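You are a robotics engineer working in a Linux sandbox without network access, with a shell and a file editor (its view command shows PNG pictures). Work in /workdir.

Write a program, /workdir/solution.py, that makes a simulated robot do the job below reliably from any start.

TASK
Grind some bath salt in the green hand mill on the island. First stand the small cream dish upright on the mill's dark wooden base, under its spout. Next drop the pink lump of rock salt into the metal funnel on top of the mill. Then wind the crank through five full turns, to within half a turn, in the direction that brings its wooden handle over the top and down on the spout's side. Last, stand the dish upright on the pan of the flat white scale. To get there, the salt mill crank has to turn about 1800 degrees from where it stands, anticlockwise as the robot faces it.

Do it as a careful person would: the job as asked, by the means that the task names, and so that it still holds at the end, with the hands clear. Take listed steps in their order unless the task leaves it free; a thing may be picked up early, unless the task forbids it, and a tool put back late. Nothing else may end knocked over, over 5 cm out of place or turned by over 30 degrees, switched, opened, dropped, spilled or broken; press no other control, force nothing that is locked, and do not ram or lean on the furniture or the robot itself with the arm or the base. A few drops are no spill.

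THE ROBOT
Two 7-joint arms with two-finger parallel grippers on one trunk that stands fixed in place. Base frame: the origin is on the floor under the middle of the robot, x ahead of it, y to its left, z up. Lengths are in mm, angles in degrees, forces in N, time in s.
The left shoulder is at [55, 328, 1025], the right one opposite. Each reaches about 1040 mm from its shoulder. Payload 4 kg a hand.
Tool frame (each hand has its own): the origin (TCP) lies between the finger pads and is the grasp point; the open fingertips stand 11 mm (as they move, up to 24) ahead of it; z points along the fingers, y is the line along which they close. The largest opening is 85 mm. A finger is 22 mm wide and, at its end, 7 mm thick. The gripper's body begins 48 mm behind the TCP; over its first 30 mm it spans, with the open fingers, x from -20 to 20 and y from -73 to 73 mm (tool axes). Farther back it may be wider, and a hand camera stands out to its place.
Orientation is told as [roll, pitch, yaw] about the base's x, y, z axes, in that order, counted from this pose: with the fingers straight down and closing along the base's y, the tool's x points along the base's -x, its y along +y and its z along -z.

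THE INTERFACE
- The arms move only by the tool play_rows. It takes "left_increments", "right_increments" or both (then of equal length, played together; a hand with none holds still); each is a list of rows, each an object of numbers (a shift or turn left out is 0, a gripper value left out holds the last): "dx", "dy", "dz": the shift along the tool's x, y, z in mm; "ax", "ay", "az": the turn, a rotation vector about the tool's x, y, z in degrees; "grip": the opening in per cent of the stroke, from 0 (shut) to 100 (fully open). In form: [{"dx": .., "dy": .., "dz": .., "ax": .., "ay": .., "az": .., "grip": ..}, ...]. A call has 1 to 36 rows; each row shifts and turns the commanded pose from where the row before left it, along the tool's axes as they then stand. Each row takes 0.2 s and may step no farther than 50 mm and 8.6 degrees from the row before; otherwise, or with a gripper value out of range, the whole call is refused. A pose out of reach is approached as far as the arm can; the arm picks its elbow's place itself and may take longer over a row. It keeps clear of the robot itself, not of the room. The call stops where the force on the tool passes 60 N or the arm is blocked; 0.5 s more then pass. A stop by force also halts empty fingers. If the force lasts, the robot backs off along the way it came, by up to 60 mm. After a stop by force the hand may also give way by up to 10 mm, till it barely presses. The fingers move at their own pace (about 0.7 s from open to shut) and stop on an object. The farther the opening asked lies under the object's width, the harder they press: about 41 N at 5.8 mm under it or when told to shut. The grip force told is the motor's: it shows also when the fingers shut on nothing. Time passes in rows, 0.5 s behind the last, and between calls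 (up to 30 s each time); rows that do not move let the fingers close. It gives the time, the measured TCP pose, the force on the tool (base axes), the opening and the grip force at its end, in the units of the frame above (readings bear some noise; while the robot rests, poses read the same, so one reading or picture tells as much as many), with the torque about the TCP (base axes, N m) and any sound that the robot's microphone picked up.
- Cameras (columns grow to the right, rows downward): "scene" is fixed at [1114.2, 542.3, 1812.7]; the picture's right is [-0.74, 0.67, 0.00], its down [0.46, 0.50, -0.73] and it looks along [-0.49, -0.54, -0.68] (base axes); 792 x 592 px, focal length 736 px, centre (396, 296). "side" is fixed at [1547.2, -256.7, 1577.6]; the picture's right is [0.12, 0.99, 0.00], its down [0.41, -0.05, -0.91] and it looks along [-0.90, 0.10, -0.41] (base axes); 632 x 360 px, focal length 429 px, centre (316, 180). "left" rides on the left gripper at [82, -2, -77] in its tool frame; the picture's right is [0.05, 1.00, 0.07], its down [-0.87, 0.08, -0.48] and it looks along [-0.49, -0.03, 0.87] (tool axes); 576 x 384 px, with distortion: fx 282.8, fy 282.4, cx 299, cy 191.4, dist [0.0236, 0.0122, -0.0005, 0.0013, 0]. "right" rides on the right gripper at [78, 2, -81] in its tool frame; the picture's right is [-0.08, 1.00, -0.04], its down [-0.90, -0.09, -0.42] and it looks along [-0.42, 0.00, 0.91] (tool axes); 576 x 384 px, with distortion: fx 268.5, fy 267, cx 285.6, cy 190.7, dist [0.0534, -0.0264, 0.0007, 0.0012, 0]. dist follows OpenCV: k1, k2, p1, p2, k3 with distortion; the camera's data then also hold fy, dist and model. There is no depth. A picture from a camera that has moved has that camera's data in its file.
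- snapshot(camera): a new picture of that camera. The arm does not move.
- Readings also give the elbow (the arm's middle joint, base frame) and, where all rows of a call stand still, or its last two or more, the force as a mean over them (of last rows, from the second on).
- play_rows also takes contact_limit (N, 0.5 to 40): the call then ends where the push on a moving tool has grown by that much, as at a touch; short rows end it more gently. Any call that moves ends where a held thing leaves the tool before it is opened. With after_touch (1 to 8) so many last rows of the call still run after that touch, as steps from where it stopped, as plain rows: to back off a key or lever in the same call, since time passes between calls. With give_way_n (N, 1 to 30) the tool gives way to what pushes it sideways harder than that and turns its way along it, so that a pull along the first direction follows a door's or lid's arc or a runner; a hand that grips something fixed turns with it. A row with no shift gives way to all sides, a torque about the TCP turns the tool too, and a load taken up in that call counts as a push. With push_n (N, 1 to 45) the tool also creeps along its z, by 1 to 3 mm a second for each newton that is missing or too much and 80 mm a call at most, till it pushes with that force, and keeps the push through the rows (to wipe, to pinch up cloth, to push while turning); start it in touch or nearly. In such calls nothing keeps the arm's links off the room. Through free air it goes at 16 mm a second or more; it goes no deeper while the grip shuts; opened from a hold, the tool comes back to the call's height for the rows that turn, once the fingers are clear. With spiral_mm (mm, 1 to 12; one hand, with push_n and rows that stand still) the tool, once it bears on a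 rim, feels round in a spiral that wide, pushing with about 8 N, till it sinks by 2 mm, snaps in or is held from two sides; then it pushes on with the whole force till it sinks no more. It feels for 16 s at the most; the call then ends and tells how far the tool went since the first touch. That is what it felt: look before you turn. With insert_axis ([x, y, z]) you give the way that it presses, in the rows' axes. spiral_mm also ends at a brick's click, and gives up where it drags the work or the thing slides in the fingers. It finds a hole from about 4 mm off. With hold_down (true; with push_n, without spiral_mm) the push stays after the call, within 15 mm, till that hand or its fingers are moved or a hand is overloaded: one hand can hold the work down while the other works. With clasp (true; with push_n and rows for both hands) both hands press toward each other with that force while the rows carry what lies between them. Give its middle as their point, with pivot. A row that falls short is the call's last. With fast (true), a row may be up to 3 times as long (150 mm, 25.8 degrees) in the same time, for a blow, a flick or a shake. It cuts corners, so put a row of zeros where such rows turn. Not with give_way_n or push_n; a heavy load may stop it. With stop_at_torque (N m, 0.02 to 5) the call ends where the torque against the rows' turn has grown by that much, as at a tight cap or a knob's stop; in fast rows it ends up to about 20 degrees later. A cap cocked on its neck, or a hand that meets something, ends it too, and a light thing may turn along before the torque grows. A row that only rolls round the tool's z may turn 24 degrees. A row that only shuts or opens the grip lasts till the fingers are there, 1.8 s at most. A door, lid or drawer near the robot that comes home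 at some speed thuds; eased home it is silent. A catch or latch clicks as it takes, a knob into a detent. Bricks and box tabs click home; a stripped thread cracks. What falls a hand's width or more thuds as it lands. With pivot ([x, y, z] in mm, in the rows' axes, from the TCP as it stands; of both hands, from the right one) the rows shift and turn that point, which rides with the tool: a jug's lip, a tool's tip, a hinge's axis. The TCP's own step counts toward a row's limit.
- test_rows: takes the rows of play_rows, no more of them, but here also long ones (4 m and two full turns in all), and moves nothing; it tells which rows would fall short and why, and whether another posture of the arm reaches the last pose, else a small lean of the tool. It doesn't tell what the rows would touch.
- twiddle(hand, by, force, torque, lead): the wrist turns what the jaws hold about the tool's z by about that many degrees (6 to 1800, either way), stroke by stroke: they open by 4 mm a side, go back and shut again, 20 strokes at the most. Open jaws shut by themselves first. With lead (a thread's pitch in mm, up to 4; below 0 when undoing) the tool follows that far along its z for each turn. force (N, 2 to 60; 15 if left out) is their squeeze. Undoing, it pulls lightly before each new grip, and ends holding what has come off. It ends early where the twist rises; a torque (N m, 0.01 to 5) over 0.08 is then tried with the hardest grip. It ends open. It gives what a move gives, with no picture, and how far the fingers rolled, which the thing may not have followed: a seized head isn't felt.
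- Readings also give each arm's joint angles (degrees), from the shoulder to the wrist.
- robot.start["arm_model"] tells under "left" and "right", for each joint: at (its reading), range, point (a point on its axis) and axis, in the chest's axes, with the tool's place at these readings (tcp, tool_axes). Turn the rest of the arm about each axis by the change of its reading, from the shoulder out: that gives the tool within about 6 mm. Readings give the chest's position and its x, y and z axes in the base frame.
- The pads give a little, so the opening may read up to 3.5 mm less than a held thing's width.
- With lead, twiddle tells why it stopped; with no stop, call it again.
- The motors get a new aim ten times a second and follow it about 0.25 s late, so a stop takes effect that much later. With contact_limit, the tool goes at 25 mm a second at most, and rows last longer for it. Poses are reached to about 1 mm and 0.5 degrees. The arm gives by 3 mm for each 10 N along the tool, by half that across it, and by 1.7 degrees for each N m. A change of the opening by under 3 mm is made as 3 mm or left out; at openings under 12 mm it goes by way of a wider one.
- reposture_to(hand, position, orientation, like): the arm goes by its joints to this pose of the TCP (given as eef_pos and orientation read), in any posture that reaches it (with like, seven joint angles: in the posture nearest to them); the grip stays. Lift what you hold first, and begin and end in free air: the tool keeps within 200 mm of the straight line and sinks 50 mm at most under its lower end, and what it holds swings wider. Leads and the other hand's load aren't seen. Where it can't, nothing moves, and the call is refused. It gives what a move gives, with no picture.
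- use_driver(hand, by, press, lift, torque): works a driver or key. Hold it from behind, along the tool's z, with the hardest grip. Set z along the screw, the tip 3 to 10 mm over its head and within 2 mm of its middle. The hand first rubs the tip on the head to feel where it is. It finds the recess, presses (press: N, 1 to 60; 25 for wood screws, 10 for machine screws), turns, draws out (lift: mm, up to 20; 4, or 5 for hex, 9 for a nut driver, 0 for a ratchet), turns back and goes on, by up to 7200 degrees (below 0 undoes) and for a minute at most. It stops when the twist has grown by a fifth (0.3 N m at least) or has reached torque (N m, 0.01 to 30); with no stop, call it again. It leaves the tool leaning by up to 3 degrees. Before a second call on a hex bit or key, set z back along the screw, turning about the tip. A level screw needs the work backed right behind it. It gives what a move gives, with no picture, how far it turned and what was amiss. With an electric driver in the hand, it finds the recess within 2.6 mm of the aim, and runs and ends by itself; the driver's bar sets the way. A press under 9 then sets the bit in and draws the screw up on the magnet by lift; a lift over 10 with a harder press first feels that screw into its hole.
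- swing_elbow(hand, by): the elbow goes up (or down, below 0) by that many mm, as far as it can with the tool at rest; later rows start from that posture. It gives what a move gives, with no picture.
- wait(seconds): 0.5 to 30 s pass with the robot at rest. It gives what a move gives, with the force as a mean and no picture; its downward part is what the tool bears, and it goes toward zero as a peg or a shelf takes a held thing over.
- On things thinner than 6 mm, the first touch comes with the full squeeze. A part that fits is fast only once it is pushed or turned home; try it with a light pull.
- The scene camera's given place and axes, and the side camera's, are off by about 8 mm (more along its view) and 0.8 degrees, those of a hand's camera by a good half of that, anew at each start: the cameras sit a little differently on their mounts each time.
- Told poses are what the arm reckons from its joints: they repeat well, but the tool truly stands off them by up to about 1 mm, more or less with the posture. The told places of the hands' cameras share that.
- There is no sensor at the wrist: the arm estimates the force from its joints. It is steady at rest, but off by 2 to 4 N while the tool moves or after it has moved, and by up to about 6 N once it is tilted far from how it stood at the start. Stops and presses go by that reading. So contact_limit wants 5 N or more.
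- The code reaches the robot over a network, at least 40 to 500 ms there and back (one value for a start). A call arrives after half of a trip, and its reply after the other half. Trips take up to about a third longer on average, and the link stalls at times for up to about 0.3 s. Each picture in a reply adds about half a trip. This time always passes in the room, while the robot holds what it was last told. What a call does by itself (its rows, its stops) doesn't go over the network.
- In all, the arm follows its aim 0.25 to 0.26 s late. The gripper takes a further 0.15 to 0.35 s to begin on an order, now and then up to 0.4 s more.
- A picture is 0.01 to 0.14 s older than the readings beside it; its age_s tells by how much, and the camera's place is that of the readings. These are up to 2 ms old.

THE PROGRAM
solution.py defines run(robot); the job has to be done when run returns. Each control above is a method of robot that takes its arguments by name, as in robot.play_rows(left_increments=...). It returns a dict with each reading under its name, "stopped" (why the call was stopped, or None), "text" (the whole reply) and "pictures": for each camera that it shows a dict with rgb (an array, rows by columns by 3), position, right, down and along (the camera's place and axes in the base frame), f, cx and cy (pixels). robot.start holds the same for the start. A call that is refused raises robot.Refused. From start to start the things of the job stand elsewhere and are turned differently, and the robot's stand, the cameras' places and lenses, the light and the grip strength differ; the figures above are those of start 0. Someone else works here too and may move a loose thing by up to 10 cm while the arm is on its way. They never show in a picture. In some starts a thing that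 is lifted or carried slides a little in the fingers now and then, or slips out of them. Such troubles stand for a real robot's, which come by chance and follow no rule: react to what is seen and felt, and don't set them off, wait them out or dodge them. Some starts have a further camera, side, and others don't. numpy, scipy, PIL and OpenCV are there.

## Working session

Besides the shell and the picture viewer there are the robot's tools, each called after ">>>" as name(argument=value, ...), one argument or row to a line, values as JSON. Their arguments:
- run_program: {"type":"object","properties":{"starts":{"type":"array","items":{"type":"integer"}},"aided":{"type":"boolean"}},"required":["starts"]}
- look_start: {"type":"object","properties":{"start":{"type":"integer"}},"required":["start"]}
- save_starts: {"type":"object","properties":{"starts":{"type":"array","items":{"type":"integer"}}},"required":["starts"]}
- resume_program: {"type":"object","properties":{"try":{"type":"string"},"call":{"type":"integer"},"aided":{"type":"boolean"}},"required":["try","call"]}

Start 0 reads:
t: 0.0
left_eef_pos: [373.5, 335.1, 1129.0]
left_orientation: [0.0, -0.1, -0.1]
left_wrist_force: [0.0, 0.0, 0.0]
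left_ft_torque: [0.0, 0.0, 0.0]
left_grip_width: 85.2
left_gripper_force: 0.1
left_joint angles: [-109.6, -21.8, -76.5, 89.9, -21.3, 95.0, -147.9]
left_elbow: [105.1, 174.2, 1413.0]
right_eef_pos: [373.7, -335.5, 1129.1]
right_orientation: [0.0, 0.0, 0.0]
right_wrist_force: [0.0, 0.0, 0.0]
right_ft_torque: [0.0, 0.0, 0.0]
right_grip_width: 85.2
right_gripper_force: 0.1
right_joint angles: [115.0, -40.0, 61.6, 92.8, 36.0, 105.5, 130.8]
right_elbow: [181.1, -567.2, 1351.1]
chest position: [-0.1, 0.1, 1024.8]
chest axes: [[1.0, 0.0, 0.0], [0.0, 1.0, 0.0], [0.0, 0.0, 1.0]]
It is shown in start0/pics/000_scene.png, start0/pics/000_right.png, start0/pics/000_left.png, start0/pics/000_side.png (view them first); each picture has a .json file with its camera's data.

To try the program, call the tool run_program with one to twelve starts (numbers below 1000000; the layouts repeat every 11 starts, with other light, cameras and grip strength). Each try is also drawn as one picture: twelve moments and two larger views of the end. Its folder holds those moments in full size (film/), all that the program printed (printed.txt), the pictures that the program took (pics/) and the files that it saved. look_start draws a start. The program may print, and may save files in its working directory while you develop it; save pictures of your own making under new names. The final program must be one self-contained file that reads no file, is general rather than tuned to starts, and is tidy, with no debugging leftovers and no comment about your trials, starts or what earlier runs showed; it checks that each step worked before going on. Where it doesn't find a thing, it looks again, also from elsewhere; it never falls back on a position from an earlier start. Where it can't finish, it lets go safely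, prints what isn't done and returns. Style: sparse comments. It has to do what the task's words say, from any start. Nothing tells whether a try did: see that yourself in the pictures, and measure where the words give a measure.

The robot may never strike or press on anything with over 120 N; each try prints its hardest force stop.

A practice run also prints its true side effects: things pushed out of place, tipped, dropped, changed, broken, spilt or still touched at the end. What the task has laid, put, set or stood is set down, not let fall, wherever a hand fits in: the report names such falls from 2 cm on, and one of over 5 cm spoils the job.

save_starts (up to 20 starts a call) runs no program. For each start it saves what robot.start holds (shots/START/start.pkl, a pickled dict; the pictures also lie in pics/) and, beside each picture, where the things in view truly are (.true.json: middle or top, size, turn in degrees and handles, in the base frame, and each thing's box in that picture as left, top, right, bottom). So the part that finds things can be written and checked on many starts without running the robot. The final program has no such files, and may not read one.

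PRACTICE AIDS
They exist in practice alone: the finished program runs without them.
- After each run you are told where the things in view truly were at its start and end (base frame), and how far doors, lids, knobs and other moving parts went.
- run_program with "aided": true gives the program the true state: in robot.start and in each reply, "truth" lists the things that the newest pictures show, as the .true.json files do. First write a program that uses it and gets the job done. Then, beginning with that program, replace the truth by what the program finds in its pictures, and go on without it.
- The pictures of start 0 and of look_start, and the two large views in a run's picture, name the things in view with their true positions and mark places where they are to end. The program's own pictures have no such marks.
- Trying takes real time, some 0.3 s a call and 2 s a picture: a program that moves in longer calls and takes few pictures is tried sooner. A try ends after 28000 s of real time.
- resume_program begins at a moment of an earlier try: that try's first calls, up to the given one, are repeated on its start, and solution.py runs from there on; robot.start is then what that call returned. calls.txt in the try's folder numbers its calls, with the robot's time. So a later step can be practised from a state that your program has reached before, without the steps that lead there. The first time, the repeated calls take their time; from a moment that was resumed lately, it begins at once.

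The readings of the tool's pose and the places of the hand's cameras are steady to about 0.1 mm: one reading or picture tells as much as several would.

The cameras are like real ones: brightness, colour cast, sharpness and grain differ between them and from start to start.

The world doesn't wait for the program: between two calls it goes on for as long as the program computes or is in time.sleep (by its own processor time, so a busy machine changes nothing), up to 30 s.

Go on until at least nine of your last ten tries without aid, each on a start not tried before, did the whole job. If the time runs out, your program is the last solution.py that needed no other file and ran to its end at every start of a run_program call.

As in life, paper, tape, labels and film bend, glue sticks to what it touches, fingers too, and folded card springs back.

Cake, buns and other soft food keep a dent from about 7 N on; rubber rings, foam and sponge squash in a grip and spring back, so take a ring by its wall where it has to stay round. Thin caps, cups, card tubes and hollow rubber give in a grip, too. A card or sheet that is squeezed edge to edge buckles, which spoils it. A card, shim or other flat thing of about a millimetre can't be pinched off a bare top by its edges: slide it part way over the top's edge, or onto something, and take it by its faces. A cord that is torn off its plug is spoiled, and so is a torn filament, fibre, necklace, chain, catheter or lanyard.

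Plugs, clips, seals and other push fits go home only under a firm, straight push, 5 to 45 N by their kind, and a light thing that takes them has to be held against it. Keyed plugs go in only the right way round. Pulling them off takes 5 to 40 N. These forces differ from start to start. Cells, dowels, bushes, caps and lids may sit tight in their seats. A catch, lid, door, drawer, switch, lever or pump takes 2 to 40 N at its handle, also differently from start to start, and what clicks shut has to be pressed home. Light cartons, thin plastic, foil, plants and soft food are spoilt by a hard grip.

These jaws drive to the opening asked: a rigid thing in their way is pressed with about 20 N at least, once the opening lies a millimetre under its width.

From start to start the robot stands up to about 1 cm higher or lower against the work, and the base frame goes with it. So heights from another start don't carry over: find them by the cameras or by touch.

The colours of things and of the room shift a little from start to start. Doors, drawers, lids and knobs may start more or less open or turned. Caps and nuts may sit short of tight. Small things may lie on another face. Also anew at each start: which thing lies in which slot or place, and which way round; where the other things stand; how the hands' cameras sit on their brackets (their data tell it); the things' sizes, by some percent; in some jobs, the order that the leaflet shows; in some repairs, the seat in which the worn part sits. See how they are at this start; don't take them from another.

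```bash
cd /workdir && ls -laR . | head -50 && cat start0/pics/*.json; nproc; python3 --version
```

```text
.:
total 16
drwxr-xr-x  4 agent agent 4096 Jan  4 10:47 .
drwxr-xr-x 22 root  root  4096 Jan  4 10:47 ..
drwxr-xr-x  2 agent agent 4096 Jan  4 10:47 pics
drwxr-xr-x  3 agent agent 4096 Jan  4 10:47 start0

./pics:
total 8
drwxr-xr-x 2 agent agent 4096 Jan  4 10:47 .
drwxr-xr-x 4 agent agent 4096 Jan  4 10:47 ..

./start0:
total 12
drwxr-xr-x 3 agent agent 4096 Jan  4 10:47 .
drwxr-xr-x 4 agent agent 4096 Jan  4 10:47 ..
drwxr-xr-x 2 agent agent 4096 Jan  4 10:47 pics

./start0/pics:
total 1784
drwxr-xr-x 2 agent agent   4096 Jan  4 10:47 .
drwxr-xr-x 3 agent agent   4096 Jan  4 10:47 ..
-rw-r--r-- 1 agent agent    276 Jan  1  1970 000_left.json
-rw-r--r-- 1 agent agent 292720 Jan  1  1970 000_left.png
-rw-r--r-- 1 agent agent    273 Jan  1  1970 000_right.json
-rw-r--r-- 1 agent agent 324392 Jan  1  1970 000_right.png
-rw-r--r-- 1 agent agent    195 Jan  1  1970 000_scene.json
-rw-r--r-- 1 agent agent 785610 Jan  1  1970 000_scene.png
-rw-r--r-- 1 agent agent    196 Jan  1  1970 000_side.json
-rw-r--r-- 1 agent agent 391876 Jan  1  1970 000_side.png
{"position": [292.3, 333.0, 1206.4], "right": [-0.0493, 0.9964, -0.0681], "down": [0.8705, 0.0763, 0.4863], "along": [0.4897, -0.0354, -0.8711], "f": 282.8, "cx": 299.0, "cy": 191.4, "fy": 282.4, "dist": [0.0236, 0.0122, -0.0005, 0.0013, 0], "model": "radial", "age_s": 0.026}{"position": [295.7, -334.7, 1210.8], "right": [0.0828, 0.996, 0.0356], "down": [0.9026, -0.09, 0.4209], "along": [0.4224, -0.0027, -0.9064], "f": 268.5, "cx": 285.6, "cy": 190.7, "fy": 267.0, "dist": [0.0534, -0.0264, 0.0007, 0.0012, 0], "model": "radial", "age_s": 0.019}{"position": [1114.2, 542.3, 1812.7], "right": [-0.7406, 0.672, 0.0], "down":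 [0.4579, 0.5047, -0.7318], "along": [-0.4918, -0.542, -0.6815], "f": 736.1, "cx": 396.0, "cy": 296.0, "age_s": 0.043}{"position": [1547.2, -256.7, 1577.6], "right": [0.1152, 0.9933, 0.0], "down": [0.4114, -0.0477, -0.9102], "along": [-0.9042, 0.1048, -0.4141], "f": 429.0, "cx": 316.0, "cy": 180.0, "age_s": 0.04}2
Python 3.13.15
```

View /workdir/start0/pics/000_scene.png

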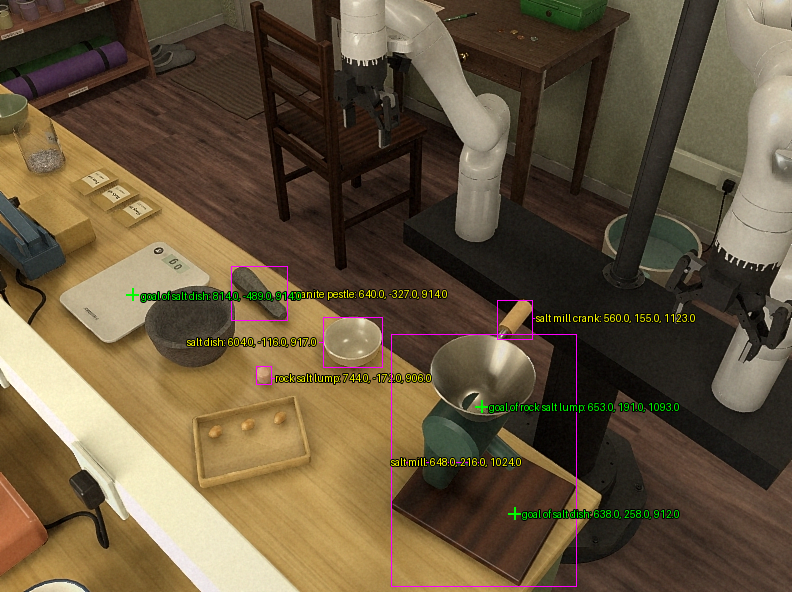

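View /workdir/start0/pics/000_right.png

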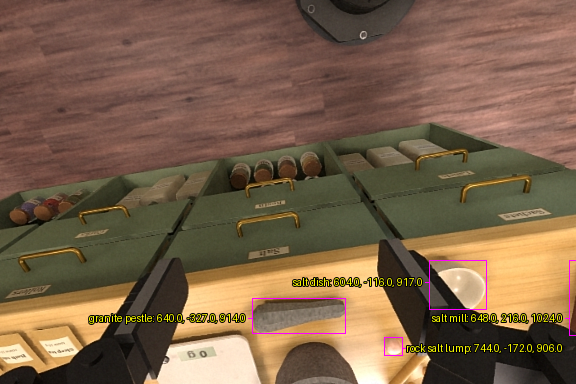

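View /workdir/start0/pics/000_left.png

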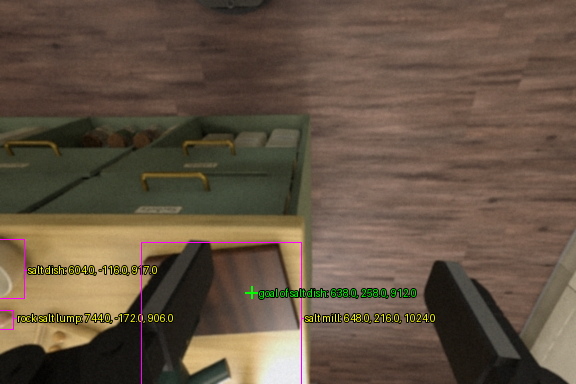

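View /workdir/start0/pics/000_side.png

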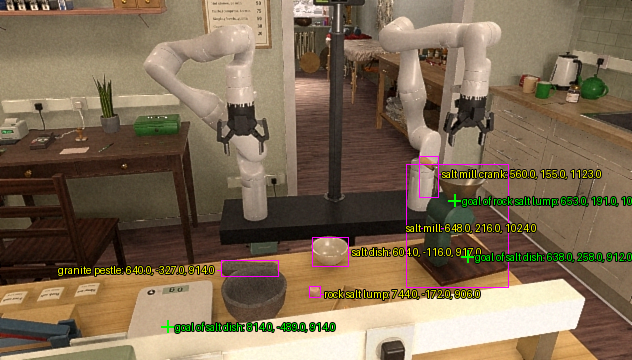

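>>> save_starts(
  starts=[0,1,2,3,4,5,6,7,8,9,10,11,12,13,14,15,16,17,18,19],
)

```text
shots/0: start.pkl, pics/000_scene.true.json, pics/000_right.true.json, pics/000_left.true.json, pics/000_side.true.json
shots/1: start.pkl, pics/000_scene.true.json, pics/000_right.true.json, pics/000_left.true.json, pics/000_side.true.json
shots/2: start.pkl, pics/000_scene.true.json, pics/000_right.true.json, pics/000_left.true.json, pics/000_side.true.json
shots/3: start.pkl, pics/000_scene.true.json, pics/000_right.true.json, pics/000_left.true.json, pics/000_side.true.json
shots/4: start.pkl, pics/000_scene.true.json, pics/000_right.true.json, pics/000_left.true.json, pics/000_side.true.json
shots/5: start.pkl, pics/000_scene.true.json, pics/000_right.true.json, pics/000_left.true.json, pics/000_side.true.json
shots/6: start.pkl, pics/000_scene.true.json, pics/000_right.true.json, pics/000_left.true.json, pics/000_side.true.json
shots/7: start.pkl, pics/000_scene.true.json, pics/000_right.true.json, pics/000_left.true.json, pics/000_side.true.json
shots/8: start.pkl, pics/000_scene.true.json, pics/000_right.true.json, pics/000_left.true.json, pics/000_side.true.json
shots/9: start.pkl, pics/000_scene.true.json, pics/000_right.true.json, pics/000_left.true.json, pics/000_side.true.json
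shots/10: start.pkl, pics/000_scene.true.json, pics/000_right.true.json, pics/000_left.true.json, pics/000_side.true.json
shots/11: start.pkl, pics/000_scene.true.json, pics/000_right.true.json, pics/000_left.true.json, pics/000_side.true.json
shots/12: start.pkl, pics/000_scene.true.json, pics/000_right.true.json, pics/000_left.true.json, pics/000_side.true.json
shots/13: start.pkl, pics/000_scene.true.json, pics/000_right.true.json, pics/000_left.true.json, pics/000_side.true.json
shots/14: start.pkl, pics/000_scene.true.json, pics/000_right.true.json, pics/000_left.true.json, pics/000_side.true.json
shots/15: start.pkl, pics/000_scene.true.json, pics/000_right.true.json, pics/000_left.true.json, pics/000_side.true.json
shots/16: start.pkl, pics/000_scene.true.json, pics/000_right.true.json, pics/000_left.true.json, pics/000_side.true.json
shots/17: start.pkl, pics/000_scene.true.json, pics/000_right.true.json, pics/000_left.true.json, pics/000_side.true.json
shots/18: start.pkl, pics/000_scene.true.json, pics/000_right.true.json, pics/000_left.true.json, pics/000_side.true.json
shots/19: start.pkl, pics/000_scene.true.json, pics/000_right.true.json, pics/000_left.true.json, pics/000_side.true.json
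```

```bash
cd /workdir && ls shots/0/pics; cat shots/0/pics/000_scene.true.json; echo; python3 -c "
import pickle,pprint
d=pickle.load(open('shots/0/start.pkl','rb'))
for k,v in d.items():
    if k=='pictures':
        for c,p in v.items(): print(c,{a:(b if a!='rgb' else b.shape) for a,b in p.items()})
    else: print(k,':',v)
"; pip list 2>/dev/null
```

```text
000_left.json
000_left.png
000_left.true.json
000_right.json
000_right.png
000_right.true.json
000_scene.json
000_scene.png
000_scene.true.json
000_side.json
000_side.png
000_side.true.json
{"time_s": 0.0, "things": [{"name": "salt dish", "centre": [604.0, -116.0, 917.0], "size": [96.0, 91.0, 41.0], "yaw": 88.0, "tilt": 0, "foot_top_z": [896.0, 937.0], "box": [323, 317, 382, 367]}, {"name": "stand under the mill's chute", "top": [638.0, 258.0, 912.0], "size": [80.0, 80.0], "yaw": -167.0}, {"name": "rock salt lump", "centre": [744.0, -172.0, 906.0], "size": [27.0, 23.0, 20.0], "yaw": 101.0, "tilt": 0, "foot_top_z": [896.0, 916.0], "box": [256, 366, 271, 384]}, {"name": "salt mill", "centre": [648.0, 216.0, 1024.0], "size": [170.0, 200.0, 257.0], "yaw": -167.0, "tilt": 0, "foot_top_z": [896.0, 1153.0], "box": [391, 334, 576, 586]}, {"name": "salt mill crank", "centre": [560.0, 155.0, 1123.0], "handles": [[545.0, 151.0, 1138.0]], "moves": "turns", "axis": [-0.98, -0.22, 0.0], "pivot": [598.0, 163.0, 1048.0], "now": 0.0, "shut_open": [0.0, 360.0], "box": [497, 300, 532, 339]}, {"name": "herb scale pan", "top": [814.0, -489.0, 914.0], "size": [146.0, 140.0], "yaw": -85.0}, {"name": "granite pestle", "centre": [640.0, -327.0, 914.0], "size": [141.0, 42.0, 42.0], "yaw": 93.0, "tilt": 67, "foot_top_z": [884.0, 944.0], "box": [231, 266, 287, 320]}]}
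stopped : None
text : t: 0.0
left_eef_pos: [373.5, 335.1, 1129.0]
left_orientation: [0.0, -0.1, -0.1]
left_wrist_force: [0.0, 0.0, 0.0]
left_ft_torque: [0.0, 0.0, 0.0]
left_grip_width: 85.2
left_gripper_force: 0.1
left_joint angles: [-109.6, -21.8, -76.5, 89.9, -21.3, 95.0, -147.9]
left_elbow: [105.1, 174.2, 1413.0]
right_eef_pos: [373.7, -335.5, 1129.1]
right_orientation: [0.0, 0.0, 0.0]
right_wrist_force: [0.0, 0.0, 0.0]
right_ft_torque: [0.0, 0.0, 0.0]
right_grip_width: 85.2
right_gripper_force: 0.1
right_joint angles: [115.0, -40.0, 61.6, 92.8, 36.0, 105.5, 130.8]
right_elbow: [181.1, -567.2, 1351.1]
chest position: [-0.1, 0.1, 1024.8]
chest axes: [[1.0, 0.0, 0.0], [0.0, 1.0, 0.0], [0.0, 0.0, 1.0]]
t : 0.0
left_eef_pos : [373.5, 335.1, 1129.0]
left_orientation : [0.0, -0.1, -0.1]
left_wrist_force : [0.0, 0.0, 0.0]
left_ft_torque : [0.0, 0.0, 0.0]
left_grip_width : 85.2
left_gripper_force : 0.1
left_joint angles : [-109.6, -21.8, -76.5, 89.9, -21.3, 95.0, -147.9]
left_elbow : [105.1, 174.2, 1413.0]
right_eef_pos : [373.7, -335.5, 1129.1]
right_orientation : [0.0, 0.0, 0.0]
right_wrist_force : [0.0, 0.0, 0.0]
right_ft_torque : [0.0, 0.0, 0.0]
right_grip_width : 85.2
right_gripper_force : 0.1
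right_joint angles : [115.0, -40.0, 61.6, 92.8, 36.0, 105.5, 130.8]
right_elbow : [181.1, -567.2, 1351.1]
chest position : [-0.1, 0.1, 1024.8]
chest axes : [[1.0, 0.0, 0.0], [0.0, 1.0, 0.0], [0.0, 0.0, 1.0]]
scene {'position': array([1114.2,  542.3, 1812.7]), 'right': array([-0.7406,  0.672 ,  0.    ]), 'down': array([ 0.4579,  0.5047, -0.7318]), 'along': array([-0.4918, -0.542 , -0.6815]), 'f': 736.1, 'cx': 396.0, 'cy': 296.0, 'age_s': 0.043, 'rgb': (592, 792, 3)}
right {'position': array([ 295.7, -334.7, 1210.8]), 'right': array([0.0828, 0.996 , 0.0356]), 'down': array([ 0.9026, -0.09  ,  0.4209]), 'along': array([ 0.4224, -0.0027, -0.9064]), 'f': 268.5, 'cx': 285.6, 'cy': 190.7, 'fy': 267.0, 'dist': array([ 0.0534, -0.0264,  0.0007,  0.0012,  0.    ]), 'model': 'radial', 'age_s': 0.019, 'rgb': (384, 576, 3)}
left {'position': array([ 292.3,  333. , 1206.4]), 'right': array([-0.0493,  0.9964, -0.0681]), 'down': array([0.8705, 0.0763, 0.4863]), 'along': array([ 0.4897, -0.0354, -0.8711]), 'f': 282.8, 'cx': 299.0, 'cy': 191.4, 'fy': 282.4, 'dist': array([ 0.0236,  0.0122, -0.0005,  0.0013,  0.    ]), 'model': 'radial', 'age_s': 0.026, 'rgb': (384, 576, 3)}
side {'position': array([1547.2, -256.7, 1577.6]), 'right': array([0.1152, 0.9933, 0.    ]), 'down': array([ 0.4114, -0.0477, -0.9102]), 'along': array([-0.9042,  0.1048, -0.4141]), 'f': 429.0, 'cx': 316.0, 'cy': 180.0, 'age_s': 0.04, 'rgb': (360, 632, 3)}
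arm_model : {'left': {'at': [-109.57, -21.77, -76.51, 89.87, -21.27, 95.05, -147.87], 'range': [[-175.0, 175.0], [-126.0, 126.0], [-175.0, 175.0], [2.0, 145.0], [-175.0, 175.0], [-117.0, 117.0], [-175.0, 175.0]], 'point': [[60.0, 330.0, -128.4], [54.9, 328.2, 0.0], [75.1, 252.5, 195.4], [104.5, 174.1, 388.4], [283.8, 279.4, 404.6], [373.3, 335.3, 414.0], [373.5, 335.1, 246.6]], 'axis': [[0.0, 0.0, -1.0], [-0.9422, -0.3349, 0.0], [0.1243, -0.3495, 0.9287], [-0.5223, 0.7727, 0.3607], [0.8439, 0.5291, 0.0886], [-0.5311, 0.8473, -0.0007], [0.0009, -0.0002, -1.0]], 'slides': [False, False, False, False, False, False, False], 'tcp': [373.6, 335.1, 104.5], 'tool_axes': [[-1.0, 0.0009, -0.0009], [0.0009, 1.0, -0.0002], [0.0009, -0.0002, -1.0]]}, 'right': {'at': [115.03, -40.0, 61.63, 92.76, 35.98, 105.55, 130.77], 'range': [[-175.0, 175.0], [-126.0, 126.0], [-175.0, 175.0], [2.0, 145.0], [-175.0, 175.0], [-117.0, 117.0], [-175.0, 175.0]], 'point': [[60.0, -330.0, -128.4], [64.9, -327.7, 0.0], [127.9, -447.6, 161.2], [180.5, -567.5, 325.9], [307.2, -412.9, 385.4], [373.7, -335.5, 413.8], [373.7, -335.4, 246.4]], 'axis': [[0.0, 0.0, 1.0], [-0.9061, -0.4231, 0.0], [-0.272, 0.5825, -0.766], [-0.7156, 0.4098, 0.5656], [-0.6295, -0.7293, -0.2682], [-0.7569, 0.6535, -0.0005], [-0.0005, 0.0002, 1.0]], 'slides': [False, False, False, False, False, False, False], 'tcp': [373.7, -335.5, 104.3], 'tool_axes': [[-1.0, 0.0006, -0.0005], [0.0006, 1.0, -0.0002], [0.0005, -0.0002, -1.0]]}}
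```

```bash
cd /workdir && mkdir -p v && python3 -c "
from PIL import Image
for g in range(3):
    W=Image.new('RGB',(792*2,592*2))
    for i in range(4):
        W.paste(Image.open(f'shots/{g*4+i}/pics/000_scene.png'),(792*(i%2),592*(i//2)))
    W.save(f'v/g{g}.png')
"
```

```text
(no output)
```

View /workdir/v/g0.png

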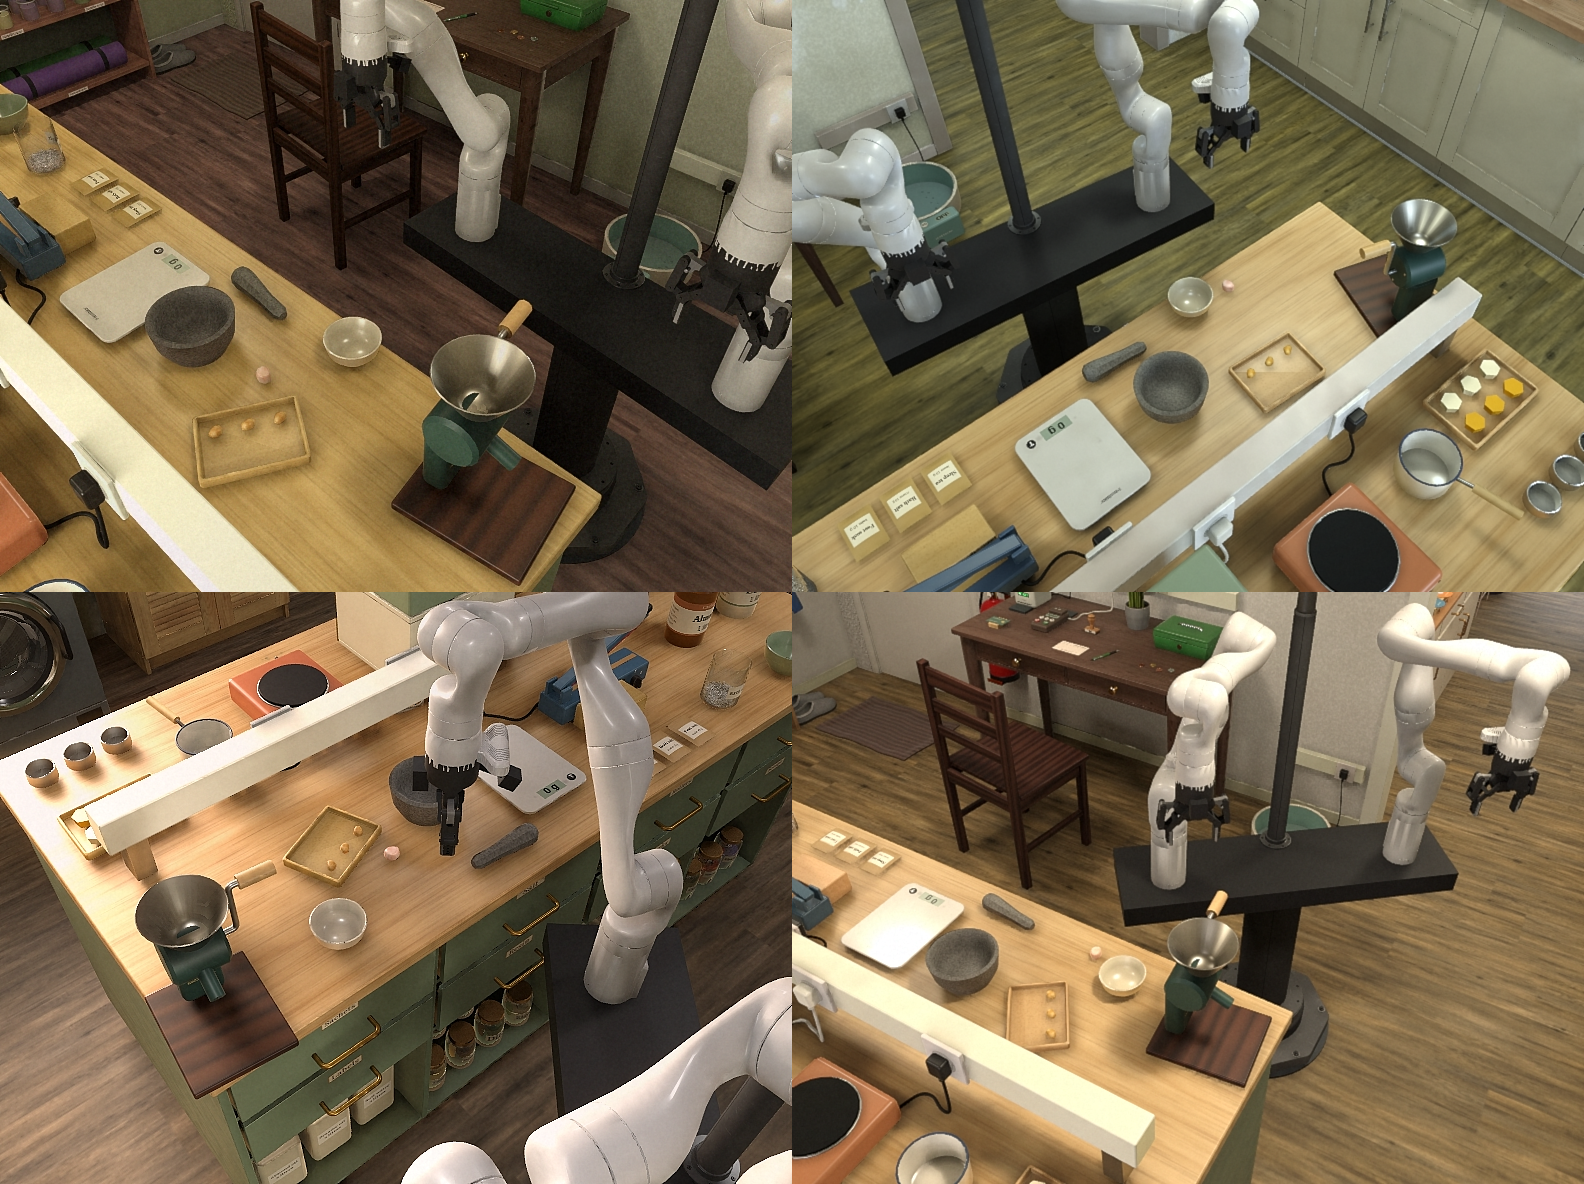

